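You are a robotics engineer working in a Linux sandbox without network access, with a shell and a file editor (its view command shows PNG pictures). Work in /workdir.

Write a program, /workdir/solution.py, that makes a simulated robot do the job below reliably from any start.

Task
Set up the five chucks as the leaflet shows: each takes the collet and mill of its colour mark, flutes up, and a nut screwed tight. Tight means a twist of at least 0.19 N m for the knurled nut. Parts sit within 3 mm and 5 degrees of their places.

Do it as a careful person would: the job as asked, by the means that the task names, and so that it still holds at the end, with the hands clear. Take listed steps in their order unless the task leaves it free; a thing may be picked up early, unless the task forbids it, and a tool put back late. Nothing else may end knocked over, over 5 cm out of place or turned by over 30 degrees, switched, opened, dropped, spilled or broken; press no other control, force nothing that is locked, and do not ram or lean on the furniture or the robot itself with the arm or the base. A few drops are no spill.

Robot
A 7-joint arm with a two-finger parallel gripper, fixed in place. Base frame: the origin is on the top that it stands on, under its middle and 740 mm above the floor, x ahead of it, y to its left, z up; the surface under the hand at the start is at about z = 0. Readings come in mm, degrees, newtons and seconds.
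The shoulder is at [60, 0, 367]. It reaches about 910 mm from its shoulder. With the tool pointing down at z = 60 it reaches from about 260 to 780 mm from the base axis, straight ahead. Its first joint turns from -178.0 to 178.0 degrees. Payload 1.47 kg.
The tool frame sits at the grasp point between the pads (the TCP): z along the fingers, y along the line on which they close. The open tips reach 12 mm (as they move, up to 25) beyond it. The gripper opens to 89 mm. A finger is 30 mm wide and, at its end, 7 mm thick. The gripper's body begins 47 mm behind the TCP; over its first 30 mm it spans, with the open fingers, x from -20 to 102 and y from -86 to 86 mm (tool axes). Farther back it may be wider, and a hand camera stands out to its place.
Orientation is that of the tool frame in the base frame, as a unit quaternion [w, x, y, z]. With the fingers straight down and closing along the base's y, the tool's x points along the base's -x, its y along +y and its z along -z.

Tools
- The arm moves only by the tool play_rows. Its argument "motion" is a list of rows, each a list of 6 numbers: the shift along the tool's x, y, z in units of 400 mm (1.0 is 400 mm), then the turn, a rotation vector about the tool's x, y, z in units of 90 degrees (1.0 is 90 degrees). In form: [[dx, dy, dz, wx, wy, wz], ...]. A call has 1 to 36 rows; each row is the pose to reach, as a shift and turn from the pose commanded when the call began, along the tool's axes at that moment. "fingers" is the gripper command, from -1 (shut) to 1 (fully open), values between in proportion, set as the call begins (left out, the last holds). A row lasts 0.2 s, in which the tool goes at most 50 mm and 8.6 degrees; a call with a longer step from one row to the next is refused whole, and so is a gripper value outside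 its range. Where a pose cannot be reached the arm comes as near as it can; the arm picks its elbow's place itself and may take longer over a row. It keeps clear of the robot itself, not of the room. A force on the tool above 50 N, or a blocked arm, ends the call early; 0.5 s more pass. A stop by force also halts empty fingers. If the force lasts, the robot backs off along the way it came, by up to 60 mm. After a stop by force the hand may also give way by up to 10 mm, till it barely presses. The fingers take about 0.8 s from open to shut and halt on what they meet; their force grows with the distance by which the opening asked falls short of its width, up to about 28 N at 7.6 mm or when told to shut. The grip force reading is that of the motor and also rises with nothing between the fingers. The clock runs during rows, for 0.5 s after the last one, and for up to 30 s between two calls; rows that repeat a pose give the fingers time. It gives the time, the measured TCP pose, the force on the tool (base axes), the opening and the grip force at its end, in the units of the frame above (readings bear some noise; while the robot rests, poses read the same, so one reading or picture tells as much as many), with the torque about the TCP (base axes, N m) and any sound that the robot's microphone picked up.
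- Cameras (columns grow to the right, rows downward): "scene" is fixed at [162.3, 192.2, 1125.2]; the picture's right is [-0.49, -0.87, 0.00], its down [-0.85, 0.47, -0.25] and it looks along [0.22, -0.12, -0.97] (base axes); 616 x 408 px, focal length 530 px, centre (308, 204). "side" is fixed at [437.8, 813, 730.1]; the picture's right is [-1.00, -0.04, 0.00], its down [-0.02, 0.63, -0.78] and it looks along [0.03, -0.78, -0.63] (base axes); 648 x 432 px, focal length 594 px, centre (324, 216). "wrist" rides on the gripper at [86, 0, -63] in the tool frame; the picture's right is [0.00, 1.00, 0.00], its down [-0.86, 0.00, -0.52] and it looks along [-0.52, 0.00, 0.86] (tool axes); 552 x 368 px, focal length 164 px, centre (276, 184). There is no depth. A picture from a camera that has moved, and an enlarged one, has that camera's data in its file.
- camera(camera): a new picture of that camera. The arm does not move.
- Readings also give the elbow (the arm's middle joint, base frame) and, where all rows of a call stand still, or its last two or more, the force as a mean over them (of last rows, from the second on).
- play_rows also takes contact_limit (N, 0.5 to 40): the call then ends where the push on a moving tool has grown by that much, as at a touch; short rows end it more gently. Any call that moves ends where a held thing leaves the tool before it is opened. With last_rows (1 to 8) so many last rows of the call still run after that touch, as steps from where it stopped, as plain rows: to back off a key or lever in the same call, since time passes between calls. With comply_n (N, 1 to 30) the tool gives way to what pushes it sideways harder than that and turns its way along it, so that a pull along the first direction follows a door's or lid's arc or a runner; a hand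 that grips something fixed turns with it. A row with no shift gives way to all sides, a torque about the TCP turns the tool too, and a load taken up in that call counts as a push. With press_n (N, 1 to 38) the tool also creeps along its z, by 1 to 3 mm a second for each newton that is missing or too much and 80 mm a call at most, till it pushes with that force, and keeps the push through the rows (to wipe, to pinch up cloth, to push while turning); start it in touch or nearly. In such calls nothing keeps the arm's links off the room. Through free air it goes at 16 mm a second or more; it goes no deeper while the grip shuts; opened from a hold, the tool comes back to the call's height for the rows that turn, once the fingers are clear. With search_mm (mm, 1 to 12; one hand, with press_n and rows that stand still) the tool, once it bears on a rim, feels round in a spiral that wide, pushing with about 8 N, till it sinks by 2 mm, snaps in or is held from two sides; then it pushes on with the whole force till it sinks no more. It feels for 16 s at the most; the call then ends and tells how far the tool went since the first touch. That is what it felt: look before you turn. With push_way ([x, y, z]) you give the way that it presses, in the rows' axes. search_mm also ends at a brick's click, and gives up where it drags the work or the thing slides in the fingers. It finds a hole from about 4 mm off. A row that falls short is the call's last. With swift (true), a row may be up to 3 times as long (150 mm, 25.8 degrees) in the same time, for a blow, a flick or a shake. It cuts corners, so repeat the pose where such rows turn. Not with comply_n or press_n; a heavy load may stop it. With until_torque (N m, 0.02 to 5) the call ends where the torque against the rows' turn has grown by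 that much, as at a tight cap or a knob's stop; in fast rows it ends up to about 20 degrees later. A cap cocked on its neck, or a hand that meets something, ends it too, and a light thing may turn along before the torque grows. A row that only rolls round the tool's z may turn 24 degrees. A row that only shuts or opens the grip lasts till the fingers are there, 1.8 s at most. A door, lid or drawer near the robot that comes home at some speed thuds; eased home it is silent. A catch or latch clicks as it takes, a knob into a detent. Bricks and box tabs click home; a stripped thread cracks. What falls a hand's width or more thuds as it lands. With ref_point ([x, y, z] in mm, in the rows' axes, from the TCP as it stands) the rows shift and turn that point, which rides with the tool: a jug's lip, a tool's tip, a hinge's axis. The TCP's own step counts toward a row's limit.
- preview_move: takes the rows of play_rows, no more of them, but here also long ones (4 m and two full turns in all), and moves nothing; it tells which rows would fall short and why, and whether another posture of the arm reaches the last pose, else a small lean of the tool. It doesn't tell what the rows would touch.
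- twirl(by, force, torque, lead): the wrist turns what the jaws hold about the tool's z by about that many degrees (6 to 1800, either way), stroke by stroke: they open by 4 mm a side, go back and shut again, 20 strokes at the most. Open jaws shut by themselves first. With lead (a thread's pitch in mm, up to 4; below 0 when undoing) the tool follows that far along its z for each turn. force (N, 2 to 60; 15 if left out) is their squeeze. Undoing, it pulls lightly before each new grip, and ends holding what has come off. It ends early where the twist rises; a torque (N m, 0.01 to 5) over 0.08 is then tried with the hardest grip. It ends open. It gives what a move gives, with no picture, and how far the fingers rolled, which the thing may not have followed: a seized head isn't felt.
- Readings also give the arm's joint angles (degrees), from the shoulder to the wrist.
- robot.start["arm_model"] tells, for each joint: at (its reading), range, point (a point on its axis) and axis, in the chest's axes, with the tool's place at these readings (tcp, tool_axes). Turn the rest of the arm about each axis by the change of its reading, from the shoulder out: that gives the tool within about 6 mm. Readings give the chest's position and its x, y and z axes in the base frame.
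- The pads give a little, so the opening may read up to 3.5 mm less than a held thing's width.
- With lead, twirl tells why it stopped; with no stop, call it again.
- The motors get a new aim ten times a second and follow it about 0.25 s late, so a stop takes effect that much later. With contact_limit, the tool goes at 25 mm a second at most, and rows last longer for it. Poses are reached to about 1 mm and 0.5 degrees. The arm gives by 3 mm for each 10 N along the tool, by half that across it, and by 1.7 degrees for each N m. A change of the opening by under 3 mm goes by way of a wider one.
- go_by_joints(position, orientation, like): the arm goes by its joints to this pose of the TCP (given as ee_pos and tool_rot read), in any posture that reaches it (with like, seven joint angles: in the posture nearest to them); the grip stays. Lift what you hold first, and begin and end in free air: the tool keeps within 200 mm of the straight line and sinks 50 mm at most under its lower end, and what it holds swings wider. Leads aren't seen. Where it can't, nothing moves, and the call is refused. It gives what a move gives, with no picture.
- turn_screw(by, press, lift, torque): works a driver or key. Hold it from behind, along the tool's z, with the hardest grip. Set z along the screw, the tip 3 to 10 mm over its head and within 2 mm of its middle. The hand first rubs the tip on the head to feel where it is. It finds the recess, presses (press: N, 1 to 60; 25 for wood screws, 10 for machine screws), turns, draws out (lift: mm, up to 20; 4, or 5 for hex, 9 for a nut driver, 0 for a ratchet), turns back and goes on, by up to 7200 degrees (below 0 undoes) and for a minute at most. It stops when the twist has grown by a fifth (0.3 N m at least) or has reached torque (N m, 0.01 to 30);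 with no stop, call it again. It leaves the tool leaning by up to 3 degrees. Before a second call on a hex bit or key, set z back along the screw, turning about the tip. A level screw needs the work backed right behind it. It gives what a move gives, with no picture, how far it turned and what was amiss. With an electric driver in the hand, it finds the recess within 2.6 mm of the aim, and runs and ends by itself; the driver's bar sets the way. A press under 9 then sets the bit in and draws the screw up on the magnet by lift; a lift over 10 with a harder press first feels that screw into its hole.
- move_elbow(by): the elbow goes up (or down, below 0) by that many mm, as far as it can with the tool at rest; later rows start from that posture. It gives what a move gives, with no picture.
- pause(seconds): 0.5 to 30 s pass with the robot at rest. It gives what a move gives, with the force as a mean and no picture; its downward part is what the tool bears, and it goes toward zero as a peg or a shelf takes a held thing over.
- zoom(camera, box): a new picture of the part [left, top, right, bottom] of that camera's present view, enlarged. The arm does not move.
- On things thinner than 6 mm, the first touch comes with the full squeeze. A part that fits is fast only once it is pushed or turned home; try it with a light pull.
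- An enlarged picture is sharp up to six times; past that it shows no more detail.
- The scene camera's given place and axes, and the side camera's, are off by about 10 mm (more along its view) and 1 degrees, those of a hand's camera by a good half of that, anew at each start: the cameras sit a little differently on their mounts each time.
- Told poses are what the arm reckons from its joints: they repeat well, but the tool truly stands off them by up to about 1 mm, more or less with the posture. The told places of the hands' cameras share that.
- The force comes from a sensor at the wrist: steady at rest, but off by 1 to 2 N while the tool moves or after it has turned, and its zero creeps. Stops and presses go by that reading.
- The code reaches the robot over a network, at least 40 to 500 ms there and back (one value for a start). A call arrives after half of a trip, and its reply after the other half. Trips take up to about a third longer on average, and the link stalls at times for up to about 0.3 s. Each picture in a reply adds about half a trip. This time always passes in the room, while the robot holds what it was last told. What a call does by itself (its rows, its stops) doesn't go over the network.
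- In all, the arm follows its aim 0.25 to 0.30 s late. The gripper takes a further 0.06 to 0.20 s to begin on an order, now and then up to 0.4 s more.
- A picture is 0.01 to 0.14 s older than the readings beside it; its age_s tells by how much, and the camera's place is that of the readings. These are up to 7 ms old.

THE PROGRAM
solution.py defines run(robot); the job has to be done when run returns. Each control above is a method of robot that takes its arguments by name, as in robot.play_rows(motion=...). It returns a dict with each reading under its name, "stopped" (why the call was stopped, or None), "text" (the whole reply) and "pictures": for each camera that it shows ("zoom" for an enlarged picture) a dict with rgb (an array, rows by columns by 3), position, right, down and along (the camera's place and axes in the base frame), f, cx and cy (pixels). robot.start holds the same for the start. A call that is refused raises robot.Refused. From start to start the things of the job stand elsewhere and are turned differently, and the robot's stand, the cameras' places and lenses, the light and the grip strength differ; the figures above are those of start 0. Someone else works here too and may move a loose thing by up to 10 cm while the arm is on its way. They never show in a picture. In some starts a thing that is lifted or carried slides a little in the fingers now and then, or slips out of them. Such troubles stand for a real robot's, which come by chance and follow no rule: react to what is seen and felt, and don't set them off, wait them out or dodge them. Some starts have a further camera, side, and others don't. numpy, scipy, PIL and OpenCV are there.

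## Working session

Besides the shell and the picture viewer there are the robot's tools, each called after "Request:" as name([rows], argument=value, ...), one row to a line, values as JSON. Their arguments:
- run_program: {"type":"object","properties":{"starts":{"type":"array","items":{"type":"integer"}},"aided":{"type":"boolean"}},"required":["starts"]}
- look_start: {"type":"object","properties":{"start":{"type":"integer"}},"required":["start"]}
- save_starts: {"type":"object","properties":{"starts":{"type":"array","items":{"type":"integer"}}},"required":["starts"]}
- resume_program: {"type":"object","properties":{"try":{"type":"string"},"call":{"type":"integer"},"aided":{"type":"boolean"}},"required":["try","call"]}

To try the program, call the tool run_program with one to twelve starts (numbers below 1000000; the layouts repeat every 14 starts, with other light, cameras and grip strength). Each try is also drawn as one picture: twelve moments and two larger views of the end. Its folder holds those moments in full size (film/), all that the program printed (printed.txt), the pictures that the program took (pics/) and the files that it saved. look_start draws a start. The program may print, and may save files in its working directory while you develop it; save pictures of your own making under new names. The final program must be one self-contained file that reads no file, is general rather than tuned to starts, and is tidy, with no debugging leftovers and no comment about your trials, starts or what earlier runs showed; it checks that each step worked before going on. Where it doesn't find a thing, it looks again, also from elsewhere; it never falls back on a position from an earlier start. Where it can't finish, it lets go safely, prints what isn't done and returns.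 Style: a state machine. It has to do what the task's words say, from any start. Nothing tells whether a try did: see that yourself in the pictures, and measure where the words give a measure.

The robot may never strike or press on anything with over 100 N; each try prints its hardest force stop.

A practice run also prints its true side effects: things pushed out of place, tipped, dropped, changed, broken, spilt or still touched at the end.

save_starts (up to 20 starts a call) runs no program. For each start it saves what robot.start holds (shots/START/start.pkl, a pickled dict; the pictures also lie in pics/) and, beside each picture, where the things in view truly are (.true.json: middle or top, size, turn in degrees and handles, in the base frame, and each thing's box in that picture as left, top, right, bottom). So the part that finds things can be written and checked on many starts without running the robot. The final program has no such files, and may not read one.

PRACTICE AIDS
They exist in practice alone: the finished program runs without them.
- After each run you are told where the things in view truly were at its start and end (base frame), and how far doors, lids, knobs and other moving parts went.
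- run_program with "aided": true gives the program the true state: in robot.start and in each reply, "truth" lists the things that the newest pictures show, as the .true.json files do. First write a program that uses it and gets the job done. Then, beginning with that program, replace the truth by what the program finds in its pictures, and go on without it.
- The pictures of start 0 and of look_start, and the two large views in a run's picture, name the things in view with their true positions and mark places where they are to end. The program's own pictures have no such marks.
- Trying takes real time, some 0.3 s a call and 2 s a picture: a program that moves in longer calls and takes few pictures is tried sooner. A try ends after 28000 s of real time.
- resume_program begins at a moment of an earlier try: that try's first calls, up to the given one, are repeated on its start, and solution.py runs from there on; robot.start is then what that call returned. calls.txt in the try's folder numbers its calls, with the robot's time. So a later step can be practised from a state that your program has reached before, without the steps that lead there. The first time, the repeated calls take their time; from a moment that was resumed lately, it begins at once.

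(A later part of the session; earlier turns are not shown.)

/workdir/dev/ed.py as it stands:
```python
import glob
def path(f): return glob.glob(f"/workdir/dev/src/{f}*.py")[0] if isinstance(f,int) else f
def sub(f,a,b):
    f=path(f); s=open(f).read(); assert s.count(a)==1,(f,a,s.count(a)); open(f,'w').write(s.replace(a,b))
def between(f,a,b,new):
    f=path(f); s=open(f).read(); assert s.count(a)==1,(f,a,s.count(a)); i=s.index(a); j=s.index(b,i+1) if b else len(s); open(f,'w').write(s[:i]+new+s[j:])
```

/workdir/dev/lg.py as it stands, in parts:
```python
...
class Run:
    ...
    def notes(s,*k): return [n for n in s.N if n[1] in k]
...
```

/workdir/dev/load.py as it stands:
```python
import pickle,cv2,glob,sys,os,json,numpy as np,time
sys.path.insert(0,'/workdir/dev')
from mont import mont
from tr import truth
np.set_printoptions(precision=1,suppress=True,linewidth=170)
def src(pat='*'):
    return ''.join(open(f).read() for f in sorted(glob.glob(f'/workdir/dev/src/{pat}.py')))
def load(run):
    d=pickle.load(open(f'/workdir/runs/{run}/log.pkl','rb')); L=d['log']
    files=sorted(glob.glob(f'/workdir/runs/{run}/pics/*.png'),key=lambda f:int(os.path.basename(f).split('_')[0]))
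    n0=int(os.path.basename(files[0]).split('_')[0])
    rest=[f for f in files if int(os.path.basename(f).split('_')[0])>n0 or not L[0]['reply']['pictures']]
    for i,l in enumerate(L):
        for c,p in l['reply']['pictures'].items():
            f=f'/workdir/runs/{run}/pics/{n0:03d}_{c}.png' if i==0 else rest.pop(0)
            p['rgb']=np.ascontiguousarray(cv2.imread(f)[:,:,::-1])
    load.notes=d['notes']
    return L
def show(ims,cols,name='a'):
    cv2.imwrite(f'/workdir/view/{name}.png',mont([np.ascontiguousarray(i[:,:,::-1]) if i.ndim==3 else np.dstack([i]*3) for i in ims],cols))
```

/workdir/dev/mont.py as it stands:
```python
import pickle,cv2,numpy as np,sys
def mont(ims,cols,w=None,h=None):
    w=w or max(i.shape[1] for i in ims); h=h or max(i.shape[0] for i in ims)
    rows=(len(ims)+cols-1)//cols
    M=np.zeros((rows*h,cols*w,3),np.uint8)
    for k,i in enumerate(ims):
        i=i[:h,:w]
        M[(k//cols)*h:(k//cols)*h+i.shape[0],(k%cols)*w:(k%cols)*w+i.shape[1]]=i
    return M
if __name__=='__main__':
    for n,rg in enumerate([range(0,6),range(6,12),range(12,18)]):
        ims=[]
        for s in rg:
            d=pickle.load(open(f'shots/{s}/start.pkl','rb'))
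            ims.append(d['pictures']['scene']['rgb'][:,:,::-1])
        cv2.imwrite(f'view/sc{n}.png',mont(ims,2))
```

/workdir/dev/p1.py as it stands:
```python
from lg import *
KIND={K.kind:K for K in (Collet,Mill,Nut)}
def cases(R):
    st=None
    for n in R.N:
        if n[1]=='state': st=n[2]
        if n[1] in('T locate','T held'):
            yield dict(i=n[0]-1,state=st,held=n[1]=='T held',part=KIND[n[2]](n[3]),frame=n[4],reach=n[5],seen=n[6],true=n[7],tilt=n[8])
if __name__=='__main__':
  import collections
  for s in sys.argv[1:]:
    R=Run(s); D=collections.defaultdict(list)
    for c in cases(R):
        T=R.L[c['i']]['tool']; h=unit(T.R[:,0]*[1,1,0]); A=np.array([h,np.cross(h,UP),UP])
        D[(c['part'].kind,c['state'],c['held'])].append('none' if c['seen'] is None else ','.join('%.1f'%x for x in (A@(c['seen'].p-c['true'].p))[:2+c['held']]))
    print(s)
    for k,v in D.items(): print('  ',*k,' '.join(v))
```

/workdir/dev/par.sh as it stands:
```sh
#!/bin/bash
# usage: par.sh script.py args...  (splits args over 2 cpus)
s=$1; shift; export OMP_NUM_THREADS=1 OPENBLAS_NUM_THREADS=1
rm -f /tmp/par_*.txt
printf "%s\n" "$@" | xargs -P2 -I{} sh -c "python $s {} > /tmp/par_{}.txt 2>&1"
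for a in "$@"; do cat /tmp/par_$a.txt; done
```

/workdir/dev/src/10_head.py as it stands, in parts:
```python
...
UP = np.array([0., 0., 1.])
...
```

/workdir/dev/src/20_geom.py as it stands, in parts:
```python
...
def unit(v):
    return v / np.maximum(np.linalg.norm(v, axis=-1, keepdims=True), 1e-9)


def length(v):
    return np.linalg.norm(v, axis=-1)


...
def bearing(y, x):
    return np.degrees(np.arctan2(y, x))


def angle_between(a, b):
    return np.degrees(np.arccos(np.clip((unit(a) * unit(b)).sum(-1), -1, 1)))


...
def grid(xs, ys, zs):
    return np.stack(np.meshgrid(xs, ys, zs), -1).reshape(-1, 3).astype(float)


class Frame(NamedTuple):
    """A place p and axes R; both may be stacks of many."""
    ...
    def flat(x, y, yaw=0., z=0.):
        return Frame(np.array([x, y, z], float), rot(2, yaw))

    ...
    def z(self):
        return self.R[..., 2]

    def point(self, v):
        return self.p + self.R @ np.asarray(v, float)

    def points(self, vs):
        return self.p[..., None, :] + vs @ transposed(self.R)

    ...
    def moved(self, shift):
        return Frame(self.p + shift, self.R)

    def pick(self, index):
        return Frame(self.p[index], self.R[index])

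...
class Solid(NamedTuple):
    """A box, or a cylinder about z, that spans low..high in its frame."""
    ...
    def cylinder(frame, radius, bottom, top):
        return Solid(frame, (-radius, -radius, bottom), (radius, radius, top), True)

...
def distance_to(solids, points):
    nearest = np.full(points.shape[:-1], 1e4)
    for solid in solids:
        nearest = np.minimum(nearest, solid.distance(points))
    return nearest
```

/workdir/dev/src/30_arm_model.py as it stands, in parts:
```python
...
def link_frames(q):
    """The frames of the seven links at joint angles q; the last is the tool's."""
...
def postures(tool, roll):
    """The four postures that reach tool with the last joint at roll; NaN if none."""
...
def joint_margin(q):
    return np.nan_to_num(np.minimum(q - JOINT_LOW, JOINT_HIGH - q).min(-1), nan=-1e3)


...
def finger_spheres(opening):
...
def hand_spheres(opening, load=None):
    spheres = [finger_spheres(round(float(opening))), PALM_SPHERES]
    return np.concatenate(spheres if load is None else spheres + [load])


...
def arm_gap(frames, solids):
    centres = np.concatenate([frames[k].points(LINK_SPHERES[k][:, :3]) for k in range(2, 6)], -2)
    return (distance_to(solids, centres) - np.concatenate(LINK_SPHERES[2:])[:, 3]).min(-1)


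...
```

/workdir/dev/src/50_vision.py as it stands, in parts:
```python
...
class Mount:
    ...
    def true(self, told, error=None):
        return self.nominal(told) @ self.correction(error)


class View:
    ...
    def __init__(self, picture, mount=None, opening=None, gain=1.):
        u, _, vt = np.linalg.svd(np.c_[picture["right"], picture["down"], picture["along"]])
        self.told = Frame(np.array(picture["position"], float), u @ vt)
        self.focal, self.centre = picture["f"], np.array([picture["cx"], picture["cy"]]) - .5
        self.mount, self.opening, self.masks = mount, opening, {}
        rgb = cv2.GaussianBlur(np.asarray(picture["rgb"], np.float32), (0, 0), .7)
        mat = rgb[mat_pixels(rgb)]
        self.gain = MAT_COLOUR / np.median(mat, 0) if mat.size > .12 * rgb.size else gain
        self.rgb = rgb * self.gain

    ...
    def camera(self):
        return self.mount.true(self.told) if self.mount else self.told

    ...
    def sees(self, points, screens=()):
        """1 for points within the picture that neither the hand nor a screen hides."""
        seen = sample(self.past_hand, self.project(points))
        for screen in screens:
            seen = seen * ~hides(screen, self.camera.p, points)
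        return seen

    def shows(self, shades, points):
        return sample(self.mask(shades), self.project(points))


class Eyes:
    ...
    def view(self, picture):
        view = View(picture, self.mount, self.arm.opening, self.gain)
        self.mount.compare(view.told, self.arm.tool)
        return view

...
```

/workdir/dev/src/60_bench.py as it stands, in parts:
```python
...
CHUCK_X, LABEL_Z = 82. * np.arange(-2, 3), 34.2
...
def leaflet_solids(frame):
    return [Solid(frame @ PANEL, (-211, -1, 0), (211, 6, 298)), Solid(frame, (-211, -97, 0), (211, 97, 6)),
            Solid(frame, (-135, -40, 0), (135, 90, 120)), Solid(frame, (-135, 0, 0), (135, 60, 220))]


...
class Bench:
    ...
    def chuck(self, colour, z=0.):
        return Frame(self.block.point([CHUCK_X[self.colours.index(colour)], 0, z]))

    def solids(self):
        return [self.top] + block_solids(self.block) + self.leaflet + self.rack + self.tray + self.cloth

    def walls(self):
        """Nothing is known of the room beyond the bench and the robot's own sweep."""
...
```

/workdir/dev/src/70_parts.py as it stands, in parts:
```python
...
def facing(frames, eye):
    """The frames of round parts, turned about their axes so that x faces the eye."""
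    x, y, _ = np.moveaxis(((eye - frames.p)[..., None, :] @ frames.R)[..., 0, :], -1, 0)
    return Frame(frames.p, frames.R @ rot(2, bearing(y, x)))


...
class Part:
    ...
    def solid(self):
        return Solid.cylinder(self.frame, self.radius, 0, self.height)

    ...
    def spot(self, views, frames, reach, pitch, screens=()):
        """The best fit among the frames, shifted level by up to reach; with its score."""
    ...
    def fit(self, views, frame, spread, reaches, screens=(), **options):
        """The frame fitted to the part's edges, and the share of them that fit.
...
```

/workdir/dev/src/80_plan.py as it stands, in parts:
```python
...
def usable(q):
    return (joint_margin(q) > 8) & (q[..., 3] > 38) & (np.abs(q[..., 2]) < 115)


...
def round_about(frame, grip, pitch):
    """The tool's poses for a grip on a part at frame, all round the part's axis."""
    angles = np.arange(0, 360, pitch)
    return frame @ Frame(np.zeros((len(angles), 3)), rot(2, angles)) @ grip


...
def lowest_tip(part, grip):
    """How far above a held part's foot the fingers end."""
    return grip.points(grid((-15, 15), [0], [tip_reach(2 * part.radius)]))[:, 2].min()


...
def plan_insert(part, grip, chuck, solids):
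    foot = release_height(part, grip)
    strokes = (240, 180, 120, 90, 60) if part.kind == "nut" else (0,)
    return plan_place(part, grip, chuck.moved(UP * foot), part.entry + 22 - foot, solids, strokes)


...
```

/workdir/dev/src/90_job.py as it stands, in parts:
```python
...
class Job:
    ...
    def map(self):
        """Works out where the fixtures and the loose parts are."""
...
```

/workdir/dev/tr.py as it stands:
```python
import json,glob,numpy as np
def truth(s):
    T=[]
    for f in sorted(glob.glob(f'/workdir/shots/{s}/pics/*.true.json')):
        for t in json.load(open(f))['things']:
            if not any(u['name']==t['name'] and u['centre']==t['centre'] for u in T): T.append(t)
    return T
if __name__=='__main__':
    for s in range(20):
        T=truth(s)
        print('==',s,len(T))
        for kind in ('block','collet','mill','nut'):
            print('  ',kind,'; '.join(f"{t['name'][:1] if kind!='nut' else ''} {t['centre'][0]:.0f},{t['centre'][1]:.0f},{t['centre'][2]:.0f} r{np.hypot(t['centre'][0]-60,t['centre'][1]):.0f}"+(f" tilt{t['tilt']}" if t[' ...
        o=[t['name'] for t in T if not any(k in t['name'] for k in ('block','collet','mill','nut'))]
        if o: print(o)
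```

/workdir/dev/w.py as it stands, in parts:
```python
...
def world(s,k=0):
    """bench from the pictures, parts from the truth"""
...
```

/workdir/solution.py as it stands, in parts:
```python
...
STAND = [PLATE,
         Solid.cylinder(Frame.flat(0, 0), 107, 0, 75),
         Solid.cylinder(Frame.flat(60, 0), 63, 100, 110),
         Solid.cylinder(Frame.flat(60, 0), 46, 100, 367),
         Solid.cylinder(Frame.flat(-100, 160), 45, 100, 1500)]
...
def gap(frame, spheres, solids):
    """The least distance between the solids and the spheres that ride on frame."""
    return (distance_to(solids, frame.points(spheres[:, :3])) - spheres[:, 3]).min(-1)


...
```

View /workdir/view/a.png

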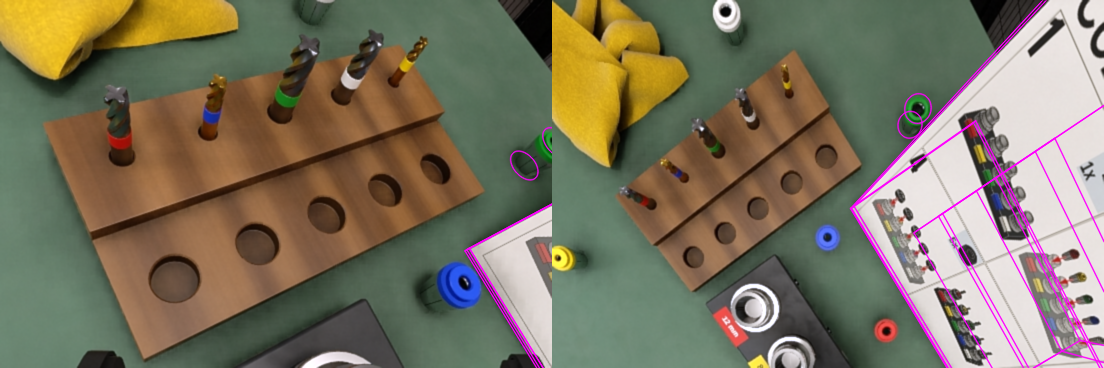

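```bash
cd /workdir/dev && cat > w3.py <<'E'
from w import *
B,P=world(sys.argv[1]); p=[p for p in P if p.kind=='collet' and p.colour==sys.argv[2]][0]; Lf=B.leaflet[1].frame
for o in P:
    if o.kind=='collet' and o is not p: o.frame=B.chuck(o.colour,62)
S=B.solids()+STAND+[o.solid() for o in P if o is not p]+B.walls()
for hi in (0,5):
 for lean in (-45,-30,-20,-10,0,10,20,30,38,45,52,60,68):
    grip=p.grip(lean,hi); G=round_about(facing(p.frame,p.frame.p+[1,0,1e3]),grip,2.5); H=np.r_[hand_spheres(40),finger_spheres(32)]
    g=gap(G,H,[s for s in S if s is not B.top]); o=[]
    for k in np.flatnonzero(g>-3):
        qs=postures(Frame(G.p[k][None],G.R[k][None]),np.arange(-170,170,1.)).reshape(-1,7); qs=qs[(joint_margin(qs)>3)]
        if len(qs):
            ag=arm_gap(link_frames(qs),S); ok=qs[:,3]>38
            o.append((min(g[k],ag[ok].max() if ok.any() else -99),round(bearing(*(-G.z[k]@Lf.R)[[1,0]])),g[k].round(),ag.max().round(),qs[:,3].max().round(),qs[np.where(ok,ag,-99).argmax()].round()))
    print(hi,lean,(g>1).sum(),*[x[1:] for x in sorted(o,key=lambda x:-x[0])[:1]],'place',plan_insert(p,grip,B.chuck(p.colour),S).cost if lean>30 else '')
E
python w3.py 010_4 green | sed 's/np.float64//g'
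```

```text
0 -45 68 (-104, (-2.0), (55.0), (65.0), array([-134.,  -93.,  114.,   63.,   34.,   42., -107.])) place 
0 -30 85 (-106, (6.0), (39.0), (58.0), array([-152.,  -76.,  144.,   58.,    7.,   44., -103.])) place 
0 -20 88 (-114, (7.0), (31.0), (44.0), array([ 166., -101.,  -80.,   41., -124.,   90.,  -83.])) place 
0 -10 77 (-109, (-0.0), (15.0), (39.0), array([-165.,  -81.,  149.,   38.,   24.,   62., -116.])) place 
0 0 77 place 
0 10 53 (-109, (-0.0), (15.0), (39.0), array([-165.,  -81.,  149.,   38.,   24.,   62.,   64.])) place 
0 20 63 (-114, (7.0), (31.0), (44.0), array([ 168., -108.,  -62.,   42., -143.,   96.,   93.])) place 
0 30 74 (-106, (6.0), (39.0), (58.0), array([ 161., -109.,  -74.,   57., -144.,   96.,   95.])) place 
0 38 86 (-101, (3.0), (45.0), (67.0), array([-156.,  -70.,  157.,   66.,  -25.,   37.,   94.])) place 6.308427588508272
0 45 82 (-99, (2.0), (49.0), (71.0), array([ 164.,  -81., -127.,   66., -111.,   74.,  115.])) place 6.620866079802676
0 52 79 (-99, (0.0), (54.0), (71.0), array([ 172.,  -77., -140.,   66., -108.,   71.,  122.])) place 6.896784742863844
0 60 72 (-96, (0.0), (49.0), (73.0), array([ 167.,  -84., -129.,   70., -127.,   82.,  124.])) place 7.179889897050691
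0 68 64 place 7.528096587928795
5 -45 70 (-99, (1.0), (51.0), (71.0), array([-145.,  -75.,  141.,   71.,  -15.,   31.,  -87.])) place 
5 -30 83 (-106, (3.0), (41.0), (59.0), array([-151.,  -77.,  141.,   59.,   11.,   44., -105.])) place 
5 -20 82 (-111, (6.0), (30.0), (48.0), array([-149.,  -92.,  108.,   44.,   60.,   65., -119.])) place 
5 -10 73 (-109, (-1.0), (15.0), (40.0), array([ 171., -110.,  -43.,   38., -149.,   97., -100.])) place 
5 0 60 place 
5 10 50 (-109, (-1.0), (15.0), (40.0), array([ 172., -111.,  -39.,   39., -153.,   98.,   79.])) place 
5 20 56 (-111, (6.0), (30.0), (48.0), array([-153., -112.,   54.,   44.,  113.,   86.,   60.])) place 
5 30 69 (-106, (3.0), (41.0), (59.0), array([-151.,  -77.,  141.,   59.,   11.,   44.,   75.])) place 
5 38 85 (-101, (2.0), (46.0), (67.0), array([-134.,  -96.,  106.,   64.,   55.,   47.,   57.])) place 6.308427588508272
5 45 82 (-99, (1.0), (51.0), (71.0), array([-129., -103.,  100.,   67.,   61.,   44.,   57.])) place 6.620866079802676
5 52 79 (-114, (-0.0), (41.0), (44.0), array([-143.,  -95.,  119.,   44.,   13.,   57.,   95.])) place 6.896784742863844
5 60 79 (-111, (-1.0), (19.0), (46.0), array([-150.,  -87.,  148.,   44.,  -33.,   59.,  114.])) place 7.179889897050691
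5 68 65 (-96, (-1.0), (37.0), (72.0), array([ 168.,  -88., -127.,   69., -137.,   89.,  126.])) place 7.528096587928795
```

```bash
cd /workdir/dev && cat > w4.py <<'E'
from w import *
B,P=world(sys.argv[1]); p=[p for p in P if p.kind=='collet' and p.colour==sys.argv[2]][0]; Lf=B.leaflet[1].frame
S=B.leaflet
for hi in (0,5):
 for lean in (-30,-25,-20,-15,15,20,25,30):
    grip=p.grip(lean,hi); G=round_about(facing(p.frame,p.frame.p+[1,0,1e3]),grip,1.25); H=np.r_[hand_spheres(44),finger_spheres(32)]
    over=p.height+3-lowest_tip(p,grip)
    g=np.array([gap(G.moved(UP*z),H,S) for z in (0,over)]); o=[]
    for k in np.flatnonzero(g[0]>-3):
        qs=postures(Frame(G.p[k][None],G.R[k][None]),np.arange(-148,148,1.)).reshape(-1,7); qs=qs[usable(qs)]
        if len(qs):
            ag=arm_gap(link_frames(qs),S); ok=ag>10
            if ok.any():
                d=distance_to(S,G.pick(k).moved(UP*over).points(H[:,:3]))-H[:,3]
                o.append((g[:,k].min(),round(bearing(*(-G.z[k]@Lf.R)[[1,0]])),g[:,k].round(),ag.max().round(),qs[ok,3].max().round(),H[d.argmin()].round()))
    print(hi,lean,round(over),*[x[1:] for x in sorted(o,key=lambda x:-x[0])[:1]])
E
python w4.py 010_4 green | sed 's/np.float64//g;s/array//g'
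```

```text
0 -30 21 (-100, ([ 2., -1.]), (33.0), (65.0), ([  0., -30., -70.,  23.]))
0 -25 20 (-104, ([3., 0.]), (30.0), (58.0), ([  0., -63., -52.,  10.]))
0 -20 20 (-106, ([2., 2.]), (26.0), (52.0), ([  0., -30., -70.,  23.]))
0 -15 19 (-111, ([3., 2.]), (22.0), (43.0), ([  0., -63., -52.,  10.]))
0 15 19 (-111, ([3., 2.]), (22.0), (43.0), ([  0.,  63., -52.,  10.]))
0 20 20 (-106, ([2., 2.]), (26.0), (52.0), ([  0.,  30., -70.,  23.]))
0 25 20 (-104, ([3., 0.]), (30.0), (58.0), ([  0.,  63., -52.,  10.]))
0 30 21 (-100, ([ 2., -1.]), (33.0), (65.0), ([  0.,  30., -70.,  23.]))
5 -30 16 (-100, ([ 1., -1.]), (35.0), (65.0), ([  0., -30., -70.,  23.]))
5 -25 15 (-104, ([3., 0.]), (31.0), (59.0), ([  0., -63., -52.,  10.]))
5 -20 15 (-106, ([2., 2.]), (27.0), (53.0), ([  0., -30., -70.,  23.]))
5 -15 14 (-111, ([3., 2.]), (23.0), (44.0), ([  0., -63., -52.,  10.]))
5 15 14 (-111, ([3., 2.]), (23.0), (44.0), ([  0.,  63., -52.,  10.]))
5 20 15 (-106, ([2., 2.]), (27.0), (53.0), ([  0.,  30., -70.,  23.]))
5 25 15 (-104, ([3., 0.]), (31.0), (59.0), ([  0.,  63., -52.,  10.]))
5 30 16 (-100, ([ 1., -1.]), (35.0), (65.0), ([  0.,  30., -70.,  23.]))
```

```bash
cd /workdir/dev && cat > b1.py <<'E'
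from p1 import *
def doubt(view,block,colours,screens):
    screens=screens+[Solid.cylinder(block@Frame.flat(x,0),r,35,z) for x in CHUCK_X for r,z in ((29,60),(24,102),(7,150))]
    out=[]
    wrong=seen=0
    for x,c in zip(CHUCK_X,colours):
        P=block.points(grid((x-22,x+22),(-43,-55),[LABEL_Z])); s=view.sees(P,screens); wrong+=(s*(view.shows('pale cream' if c=='white' else c,P)<.3)).sum(); seen+=s.sum()
    out.append(wrong/(seen+3))
    sides=[grid(np.linspace(-200,200,21),[y],[34]) for y in (-55,55)]+[grid([x],np.linspace(-50,50,11),[34]) for x in (-204,204)]
    m=[]
    for P in map(block.points,sides):
        s=view.sees(P,screens); m.append((s*view.shows('mat',P)).sum()/(s.sum()+2))
    return out[0],max(m),seen
rng=np.random.default_rng(0); ims=[]
for s in sys.argv[1:]:
    R=Run(s); n=R.notes('bench')[0]; block=R.block; scr=leaflet_solids(n[3][0])[:1]+STAND[:4]
    cols=pickle.load(open(f'/tmp/world_{s}.pkl','rb'))[0]['colours']
    A=[];Bs=[]
    for n in R.notes('blockview'):
        v=R.view(n[0]-1); A.append(doubt(v,block,cols,scr))
        for k in range(20):
            a=rng.uniform(0,360); d=rng.uniform(20,100); Bs.append(doubt(v,block@Frame.flat(d*np.cos(a),d*np.sin(a),0),cols,scr))
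    A=np.array(A); Bs=np.array(Bs); np.set_printoptions(precision=2)
    print(s,'true',A[:,0].max().round(2),A[:,1].max().round(2),A[:,2].round(),'moved caught',[(Bs[:,:2].max(1)>t).mean().round(2) for t in (.15,.2,.3)])
E
./par.sh b1.py 010_4 010_3 010_13 010_2 010_7 010_8 | sed 's/np.float64//g'
```

```text
010_4 true 0.11 0.0 [ 2.  4.  2. 11.  8.  8. 15.  6. 14. 18. 14. 18.] moved caught [(1.0), (1.0), (1.0)]
010_3 true 0.17 0.12 [ 3.  3. 12.  3.  0.  4.  5.  4.  3.  5. 14. 18. 14.] moved caught [(0.98), (0.98), (0.95)]
010_13 true 0.15 0.04 [ 1. 10.  4.  4.] moved caught [(1.0), (1.0), (0.99)]
010_2 true 0.3 0.06 [ 5.  8.  2.  2.  4.  7.  5. 10. 10.  9. 14. 18. 18. 20. 10.] moved caught [(1.0), (0.99), (0.99)]
010_7 true 0.22 0.0 [ 3.  6.  2.  8.  9.  6.  4.  6. 14.  6. 16. 12. 17. 20. 14.] moved caught [(1.0), (1.0), (0.99)]
010_8 true 0.29 0.02 [ 3.  5.  4.  1. 10.  7. 14. 14.  2.  3.  8.  4.  6.  6.  4.  9.] moved caught [(0.98), (0.97), (0.95)]
```

```bash
cd /workdir/dev && cat > c1.py <<'E'
from p1 import *
import collections
for s in sys.argv[1:]:
    R=Run(s); out=[]
    for c in cases(R):
        if c['held']: continue
        p=c['part']; v=[R.view(c['i'])]; true=c['true'].moved(R.bias)
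        if length(true.p-c['frame'].p)>20: continue
        f,score=p.spot(v,[c['frame']],c['reach'],1); g,share=p.fit(v,f,(3,.01,.01),(4,2,1))
        d=dict(run=s,i=c['i'],kind=p.kind,col=p.colour,state=c['state'],score=score,share=share,err=length((g.p-true.p)[:2]),e0=length((f.p-true.p)[:2]),tilt=c['tilt'],slant=angle_between(v[0].camera.p-true.point(UP*p.mark),UP))
        if p.kind=='nut':
            h,sh=p.fit(v,g,(3,3,5),(4,3,2,1)); d.update(t=angle_between(h.z,UP),sh=sh,e3=(h.point(UP*11)-true.point(UP*11)).round(1))
        out.append(d)
    pickle.dump(out,open(f'/tmp/c1_{s}.pkl','wb'))
E
cat > c2.py <<'E'
from load import *
import collections
D=collections.defaultdict(list); np.set_printoptions(precision=2)
A=sum([pickle.load(open(f,'rb')) for f in glob.glob('/tmp/c1_*.pkl')],[])
for d in A: D[d['kind'],d['state']].append(d)
for k,v in sorted(D.items()):
    print(*k,len(v),*[f"{n} {np.percentile([d[n] for d in v],q)}" for n,q in (('score',[0,10,50]),('share',[0,10,50]),('err',[50,90,100]))])
for d in A:
    if d['state']!='VERIFY' and (d['err']>1.5 or d['score']<.5 or d['share']<.5 or d.get('t',0)>2 or d['tilt']>2): print('  ',*[x if isinstance(x,(str,int)) else np.round(x,2) for x in d.values()])
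E
./par.sh c1.py 010_4 010_3 010_13 010_2 010_7 010_8; python c2.py
```

```text
Traceback (most recent call last):
  File "/workdir/dev/c1.py", line 9, in <module>
    f,score=p.spot(v,[c['frame']],c['reach'],1); g,share=p.fit(v,f,(3,.01,.01),(4,2,1))
            ~~~~~~^^^^^^^^^^^^^^^^^^^^^^^^^^^^^
  File "<string>", line 1097, in spot
  File "<string>", line 1082, in score
  File "<string>", line 1082, in <genexpr>
  File "<string>", line 618, in shows
  File "<string>", line 585, in mask
  File "<string>", line 580, in hsv
cv2.error: OpenCV(4.12.0) /io/opencv/modules/imgproc/src/color.simd_helpers.hpp:94: error: (-2:Unspecified error) in function 'cv::impl::{anonymous}::CvtHelper<VScn, VDcn, VDepth, sizePolicy>::CvtHelper(cv::InputArray, cv::OutputArray, int) [with VScn = cv::impl::{anonymous}::Set<3, 4>; VDcn = cv::impl::{anonymous}::Set<3>; VDepth = cv::impl::{anonymous}::Set<0, 5>; cv::impl::{anonymous}::SizePolicy sizePolicy = cv::impl::<unnamed>::NONE; cv::InputArray = const cv::_InputArray&; cv::OutputArray = const cv::_OutputArray&]'
> Unsupported depth of input image:
>     'VDepth::contains(depth)'
> where
>     'depth' is 6 (CV_64F)

Traceback (most recent call last):
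  File "/workdir/dev/c1.py", line 9, in <module>
    f,score=p.spot(v,[c['frame']],c['reach'],1); g,share=p.fit(v,f,(3,.01,.01),(4,2,1))
            ~~~~~~^^^^^^^^^^^^^^^^^^^^^^^^^^^^^
  File "<string>", line 1097, in spot
  File "<string>", line 1082, in score
  File "<string>", line 1082, in <genexpr>
  File "<string>", line 618, in shows
  File "<string>", line 585, in mask
  File "<string>", line 580, in hsv
cv2.error: OpenCV(4.12.0) /io/opencv/modules/imgproc/src/color.simd_helpers.hpp:94: error: (-2:Unspecified error) in function 'cv::impl::{anonymous}::CvtHelper<VScn, VDcn, VDepth, sizePolicy>::CvtHelper(cv::InputArray, cv::OutputArray, int) [with VScn = cv::impl::{anonymous}::Set<3, 4>; VDcn = cv::impl::{anonymous}::Set<3>; VDepth = cv::impl::{anonymous}::Set<0, 5>; cv::impl::{anonymous}::SizePolicy sizePolicy = cv::impl::<unnamed>::NONE; cv::InputArray = const cv::_InputArray&; cv::OutputArray = const cv::_OutputArray&]'
> Unsupported depth of input image:
>     'VDepth::contains(depth)'
> where
>     'depth' is 6 (CV_64F)

Traceback (most recent call last):
  File "/workdir/dev/c1.py", line 9, in <module>
    f,score=p.spot(v,[c['frame']],c['reach'],1); g,share=p.fit(v,f,(3,.01,.01),(4,2,1))
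            ~~~~~~^^^^^^^^^^^^^^^^^^^^^^^^^^^^^
  File "<string>", line 1097, in spot
  File "<string>", line 1082, in score
  File "<string>", line 1082, in <genexpr>
  File "<string>", line 618, in shows
  File "<string>", line 585, in mask
  File "<string>", line 580, in hsv
cv2.error: OpenCV(4.12.0) /io/opencv/modules/imgproc/src/color.simd_helpers.hpp:94: error: (-2:Unspecified error) in function 'cv::impl::{anonymous}::CvtHelper<VScn, VDcn, VDepth, sizePolicy>::CvtHelper(cv::InputArray, cv::OutputArray, int) [with VScn = cv::impl::{anonymous}::Set<3, 4>; VDcn = cv::impl::{anonymous}::Set<3>; VDepth = cv::impl::{anonymous}::Set<0, 5>; cv::impl::{anonymous}::SizePolicy sizePolicy = cv::impl::<unnamed>::NONE; cv::InputArray = const cv::_InputArray&; cv::OutputArray = const cv::_OutputArray&]'
> Unsupported depth of input image:
>     'VDepth::contains(depth)'
> where
>     'depth' is 6 (CV_64F)

Traceback (most recent call last):
  File "/workdir/dev/c1.py", line 9, in <module>
    f,score=p.spot(v,[c['frame']],c['reach'],1); g,share=p.fit(v,f,(3,.01,.01),(4,2,1))
            ~~~~~~^^^^^^^^^^^^^^^^^^^^^^^^^^^^^
  File "<string>", line 1097, in spot
  File "<string>", line 1082, in score
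  File "<string>", line 1082, in <genexpr>
  File "<string>", line 618, in shows
  File "<string>", line 585, in mask
  File "<string>", line 580, in hsv
cv2.error: OpenCV(4.12.0) /io/opencv/modules/imgproc/src/color.simd_helpers.hpp:94: error: (-2:Unspecified error) in function 'cv::impl::{anonymous}::CvtHelper<VScn, VDcn, VDepth, sizePolicy>::CvtHelper(cv::InputArray, cv::OutputArray, int) [with VScn = cv::impl::{anonymous}::Set<3, 4>; VDcn = cv::impl::{anonymous}::Set<3>; VDepth = cv::impl::{anonymous}::Set<0, 5>; cv::impl::{anonymous}::SizePolicy sizePolicy = cv::impl::<unnamed>::NONE; cv::InputArray = const cv::_InputArray&; cv::OutputArray = const cv::_OutputArray&]'
> Unsupported depth of input image:
>     'VDepth::contains(depth)'
> where
>     'depth' is 6 (CV_64F)

Traceback (most recent call last):
  File "/workdir/dev/c1.py", line 9, in <module>
    f,score=p.spot(v,[c['frame']],c['reach'],1); g,share=p.fit(v,f,(3,.01,.01),(4,2,1))
            ~~~~~~^^^^^^^^^^^^^^^^^^^^^^^^^^^^^
  File "<string>", line 1097, in spot
  File "<string>", line 1082, in score
  File "<string>", line 1082, in <genexpr>
  File "<string>", line 618, in shows
  File "<string>", line 585, in mask
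  File "<string>", line 580, in hsv
cv2.error: OpenCV(4.12.0) /io/opencv/modules/imgproc/src/color.simd_helpers.hpp:94: error: (-2:Unspecified error) in function 'cv::impl::{anonymous}::CvtHelper<VScn, VDcn, VDepth, sizePolicy>::CvtHelper(cv::InputArray, cv::OutputArray, int) [with VScn = cv::impl::{anonymous}::Set<3, 4>; VDcn = cv::impl::{anonymous}::Set<3>; VDepth = cv::impl::{anonymous}::Set<0, 5>; cv::impl::{anonymous}::SizePolicy sizePolicy = cv::impl::<unnamed>::NONE; cv::InputArray = const cv::_InputArray&; cv::OutputArray = const cv::_OutputArray&]'
> Unsupported depth of input image:
>     'VDepth::contains(depth)'
> where
>     'depth' is 6 (CV_64F)

Traceback (most recent call last):
  File "/workdir/dev/c1.py", line 9, in <module>
    f,score=p.spot(v,[c['frame']],c['reach'],1); g,share=p.fit(v,f,(3,.01,.01),(4,2,1))
            ~~~~~~^^^^^^^^^^^^^^^^^^^^^^^^^^^^^
  File "<string>", line 1097, in spot
  File "<string>", line 1082, in score
  File "<string>", line 1082, in <genexpr>
  File "<string>", line 618, in shows
  File "<string>", line 585, in mask
  File "<string>", line 580, in hsv
cv2.error: OpenCV(4.12.0) /io/opencv/modules/imgproc/src/color.simd_helpers.hpp:94: error: (-2:Unspecified error) in function 'cv::impl::{anonymous}::CvtHelper<VScn, VDcn, VDepth, sizePolicy>::CvtHelper(cv::InputArray, cv::OutputArray, int) [with VScn = cv::impl::{anonymous}::Set<3, 4>; VDcn = cv::impl::{anonymous}::Set<3>; VDepth = cv::impl::{anonymous}::Set<0, 5>; cv::impl::{anonymous}::SizePolicy sizePolicy = cv::impl::<unnamed>::NONE; cv::InputArray = const cv::_InputArray&; cv::OutputArray = const cv::_OutputArray&]'
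> Unsupported depth of input image:
>     'VDepth::contains(depth)'
> where
>     'depth' is 6 (CV_64F)
```

```bash
cd /workdir/dev && python - <<'E'
from ed import *
sub(50,"self.rgb = rgb * self.gain","self.rgb = rgb * np.float32(self.gain)")
E
cat > par.sh <<'E'
#!/bin/bash
# usage: par.sh script.py args...  (splits args over 2 cpus)
s=$1; shift; export OMP_NUM_THREADS=1 OPENBLAS_NUM_THREADS=1
rm -f /tmp/par_*.txt
printf "%s\n" "$@" | xargs -P2 -I{} sh -c "python $s {} > /tmp/par_{}.txt 2>&1"
for a in "$@"; do if grep -q Traceback /tmp/par_$a.txt; then echo "FAIL $a"; tail -7 /tmp/par_$a.txt | cut -c1-200; break; fi; sed 's/np.float64//g;s/np.float32//g;s/array//g' /tmp/par_$a.txt; done
E
./par.sh c1.py 010_4 010_3 010_13 010_2 010_7 010_8; python c2.py
```

```text
collet APPROACH 30 score [0.92 0.99 1.  ] share [0.75 0.94 0.99] err [1.1  1.69 2.07]
collet GRASP 29 score [0.81 0.93 1.  ] share [0.64 0.73 0.92] err [1.13 1.8  2.59]
collet INSERT 25 score [0.01 0.88 0.96] share [0.21 0.56 0.7 ] err [1.03 1.94 6.15]
collet VERIFY 28 score [0.7 0.8 1. ] share [0.45 0.65 0.83] err [1.07 1.65 2.02]
mill APPROACH 26 score [0.68 0.87 1.  ] share [0.66 0.7  0.88] err [1.08 1.78 1.95]
mill GRASP 26 score [0.65 0.78 1.  ] share [0.62 0.72 0.84] err [1.13 1.7  1.94]
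mill VERIFY 24 score [0.29 0.37 0.59] share [0.06 0.09 0.16] err [ 7.71  9.86 11.81]
nut APPROACH 32 score [0.82 0.95 0.99] share [0.35 0.39 0.74] err [1.28 2.19 3.42]
nut GRASP 32 score [0.24 0.55 0.94] share [0.21 0.31 0.59] err [1.39 2.14 2.7 ]
nut VERIFY 22 score [0.44 0.55 0.65] share [0.48 0.57 0.66] err [0.78 1.53 2.04]
   010_7 300 nut red APPROACH 1.0 0.35 3.42 2.93 16 29.36 19.98 0.74 [-1.5  0.8 -0.8]
   010_7 304 nut red GRASP 0.78 0.21 2.7 2.53 16 49.66 1.38 0.35 [ 0.3 -0.9 -5. ]
   010_7 473 nut white GRASP 0.24 0.31 1.64 6.17 0 77.3 3.02 0.57 [-3.1 -0.2 -1.2]
   010_13 45 collet yellow APPROACH 1.0 0.99 1.84 2.99 0 28.37
   010_13 49 collet yellow GRASP 0.98 0.93 1.77 3.11 0 47.01
   010_13 86 collet red APPROACH 1.0 1.0 2.07 1.31 0 28.35
   010_13 90 collet red GRASP 0.99 0.99 1.92 1.58 0 46.4
   010_13 127 collet white APPROACH 1.0 0.76 1.68 0.17 0 38.46
   010_2 101 collet red APPROACH 1.0 1.0 1.73 2.03 0 27.45
   010_2 105 collet red GRASP 1.0 0.89 1.62 3.68 0 45.29
   010_2 140 mill red APPROACH 1.0 0.91 1.95 2.66 0 24.09
   010_2 144 mill red GRASP 1.0 0.97 1.72 1.31 0 40.52
   010_2 151 collet red INSERT 0.98 0.77 1.6 3.86 0 26.16
   010_2 181 mill green APPROACH 0.93 0.66 1.69 1.78 0 16.43
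   010_2 185 mill green GRASP 1.0 0.62 1.56 1.66 0 31.66
   010_2 200 mill white APPROACH 0.92 0.72 1.81 1.78 0 9.92
   010_2 204 mill white GRASP 0.78 0.75 1.57 1.84 0 23.81
   010_2 212 collet white INSERT 0.01 0.21 6.15 3.8 0 5.02
   010_2 221 mill yellow APPROACH 1.0 0.94 1.75 1.78 0 16.86
   010_2 225 mill yellow GRASP 0.83 0.91 1.58 2.24 0 14.83
   010_2 245 nut red APPROACH 0.95 0.39 2.08 5.36 11 28.27 18.87 0.48 [ 1.3  1.6 -1. ]
   010_2 249 nut red GRASP 0.89 0.35 2.07 5.61 11 44.36 10.66 0.69 [ 1.6 -0.8  0.4]
   010_2 262 nut red APPROACH 1.0 0.75 1.83 1.75 0 28.32 0.89 0.79 [ 1.4 -0.4 -0.9]
   010_2 266 nut red GRASP 0.92 0.64 1.72 6.15 0 43.92 0.61 0.69 [ 1.1 -0.1 -1. ]
   010_2 313 nut yellow APPROACH 1.0 0.71 2.21 3.59 0 27.65 1.79 0.76 [ 2.  -1.2 -0.9]
   010_2 317 nut yellow GRASP 0.92 0.61 2.04 4.36 0 43.25 0.84 0.69 [ 2.1 -0.8 -1.1]
   010_2 361 nut blue APPROACH 1.0 0.79 1.75 4.67 0 28.07 0.97 0.81 [ 1.4 -0.7 -1.2]
   010_2 365 nut blue GRASP 0.94 0.55 2.19 4.28 0 44.24 0.63 0.72 [ 1.5 -0.8 -1.2]
   010_2 416 nut green GRASP 0.61 0.59 1.85 4.18 0 43.99 0.37 0.67 [ 0.4 -0.1 -1.2]
   010_4 212 nut red APPROACH 1.0 0.35 2.47 2.27 12 31.07 15.11 0.58 [-1.6  0.2 -0.7]
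   010_4 216 nut red GRASP 0.95 0.31 1.55 3.35 12 49.38 11.95 0.75 [-0.7 -0.6 -0.2]
   010_4 285 nut yellow GRASP 0.79 0.46 0.27 3.12 0 48.87 1.54 0.57 [-2.   0.5 -1.4]
   010_4 340 nut white APPROACH 1.0 0.75 2.04 1.58 0 31.7 0.85 0.75 [-2.   0.5 -0.3]
   010_4 344 nut white GRASP 1.0 0.61 2.3 4.84 0 49.6 0.89 0.74 [-1.5  1.4 -1.5]
   010_4 392 nut blue APPROACH 0.97 0.64 1.86 3.88 0 58.16 0.46 0.67 [-2.1  0.8 -1.4]
   010_4 396 nut blue GRASP 0.62 0.29 1.18 0.56 0 77.52 3.47 0.5 [-0.6  1.7 -1.4]
   010_4 411 nut blue GRASP 0.96 0.59 1.63 3.01 0 49.19 0.86 0.77 [-1.4  1.2 -1.4]
   010_8 118 collet blue GRASP 0.81 0.97 2.13 3.5 0 86.74
   010_8 221 collet green INSERT 1.0 0.54 1.94 2.97 0 34.55
   010_8 255 mill red APPROACH 1.0 0.94 1.65 1.47 0 50.85
   010_8 267 collet red INSERT 1.0 0.67 1.94 3.81 0 46.51
   010_8 442 nut blue APPROACH 0.98 0.38 0.67 1.98 12 31.38 14.24 0.54 [-1.6 -0.2 -1.9]
   010_8 446 nut blue GRASP 0.97 0.31 1.65 3.01 12 48.26 11.44 0.71 [ 1.  -0.5  0.2]
   010_8 523 nut yellow APPROACH 1.0 0.43 0.67 5.39 11 8.02 9.69 0.8 [ 0.7 -0.4  0.4]
   010_8 527 nut yellow GRASP 0.81 0.34 2.14 4.35 11 30.15 13.59 0.66 [ 0.6  0.  -0.6]
   010_8 585 nut red APPROACH 1.0 0.48 0.71 2.19 11 16.16 9.86 0.85 [ 0.9 -0.1 -0.8]
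   010_8 589 nut red GRASP 0.95 0.5 0.7 2.21 11 19.58 12.04 0.83 [ 0.8 -0.   0.4]
   010_3 119 collet blue APPROACH 1.0 0.96 1.68 5.69 0 53.87
   010_3 123 collet blue GRASP 1.0 1.0 2.59 7.35 0 74.95
   010_3 144 mill red GRASP 1.0 0.94 1.51 2.45 0 40.91
   010_3 159 mill blue APPROACH 1.0 0.78 1.72 0.95 0 23.87
   010_3 163 mill blue GRASP 1.0 0.88 1.94 2.34 0 40.8
   010_3 184 mill green GRASP 1.0 0.75 1.69 1.68 0 41.06
   010_3 199 mill white APPROACH 0.68 0.88 1.94 1.57 0 24.03
   010_3 203 mill white GRASP 0.65 0.88 1.81 0.95 0 41.19
   010_3 209 collet white INSERT 0.46 0.32 2.0 3.37 0 26.06
   010_3 228 collet yellow INSERT 0.94 0.74 1.57 3.16 0 25.71
   010_3 242 nut blue GRASP 0.87 0.66 2.1 5.65 1 45.05 0.99 0.7 [ 0.1 -1.6 -0.5]
   010_3 287 nut red APPROACH 0.99 0.82 1.57 3.18 0 28.1 1.48 0.85 [ 0.  -1.5 -0.3]
   010_3 335 nut green APPROACH 1.0 0.86 1.78 6.66 0 28.46 0.8 0.87 [-0.4 -1.5 -0.7]
   010_3 339 nut green GRASP 0.55 0.62 1.69 7.96 0 45.1 0.94 0.79 [-0.7 -0.7 -1.2]
   010_3 386 nut yellow APPROACH 0.98 0.69 2.2 5.18 0 27.61 1.28 0.69 [-1.1 -2.2 -0.7]
   010_3 390 nut yellow GRASP 0.99 0.54 1.52 3.71 0 43.93 0.92 0.7 [-0.7 -2.8 -1.3]
```

```bash
cd /workdir/dev && cat > c3.py <<'E'
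from p1 import *
np.set_printoptions(precision=2)
for s in sys.argv[1:]:
    R=Run(s); E=[];E0=[]
    for c in cases(R):
        if c['held'] or c['part'].kind!='collet' or c['state']=='INSERT' or c['seen'] is None: continue
        p=c['part']; v=[R.view(c['i'])]; g,share=p.fit(v,c['seen'],(3,.01,.01),(4,2,1)); T=v[0].tool
        h=unit(T.R[:,0]*[1,1,0]); e=g.p-c['true'].p; E.append([*e[:2],(e-R.bias)@h,(e-R.bias)@np.cross(h,UP)]); E0.append(c['seen'].p-c['true'].p)
    print(s,'bias',R.bias,'mean',np.mean(E,0),'std',np.std(E,0),'old',np.mean(E0,0),np.std(E0,0),R.m.error,R.notes('mount')[0][2])
E
./par.sh c3.py 010_4 010_3 010_13 010_2 010_7 010_8
```

```text
010_4 bias [ 1.18 -0.66  0.12] mean [ 0.65 -0.46 -0.29 -0.34] std [0.39 0.25 0.42 0.39] old [ 0.63 -0.49  0.  ] [0.4  0.25 0.  ] [ 0.04 -8.53 -0.88 -0.19 -0.13 -0.36] [ 0.23 -8.69 -1.71 -0.23 -0.15 -0.37]
010_3 bias [-0.1   1.29  0.09] mean [-0.3   0.23 -0.7   0.54] std [0.51 0.48 0.75 0.56] old [-0.23  0.37  0.  ] [0.49 0.42 0.  ] [-0.87  2.08  1.81  0.16 -0.19  0.05] [-0.91  1.9   1.18  0.15 -0.19  0.06]
010_13 bias [-0.83  0.01  0.07] mean [-0.38  1.38 -0.47 -1.17] std [0.4  0.42 0.68 0.6 ] old [-0.58  1.22  0.  ] [0.45 0.4  0.  ] [-6.02  0.5  -1.11  0.79 -0.44 -0.02] [-5.62  0.46 -1.95  0.77 -0.5  -0.04]
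010_2 bias [-0.46  0.98  0.07] mean [ 0.66  1.38  0.72 -1.01] std [0.38 0.45 0.4  0.26] old [ 0.61  1.33 -0.  ] [0.36 0.42 0.  ] [-5.92  3.37 -1.56  0.12 -0.05 -0.2 ] [-5.81  3.27 -2.26  0.1  -0.05 -0.18]
010_7 bias [ 0.69 -0.85  0.02] mean [ 0.41 -0.3   0.06 -0.55] std [0.37 0.38 0.49 0.35] old [ 0.37 -0.24  0.  ] [0.45 0.39 0.  ] [ 0.29 -3.4  17.55 -0.23  0.03 -0.13] [ 0.21 -3.6  16.89 -0.26  0.04 -0.1 ]
010_8 bias [-1.06  0.02  0.11] mean [-0.49  0.2   0.16 -0.02] std [0.55 0.84 1.07 0.43] old [-0.62  0.03  0.  ] [0.7  1.34 0.  ] [ 0.61 -7.01 -4.81 -0.55 -0.68 -0.04] [ 0.34 -7.2  -5.56 -0.59 -0.64 -0.03]
```

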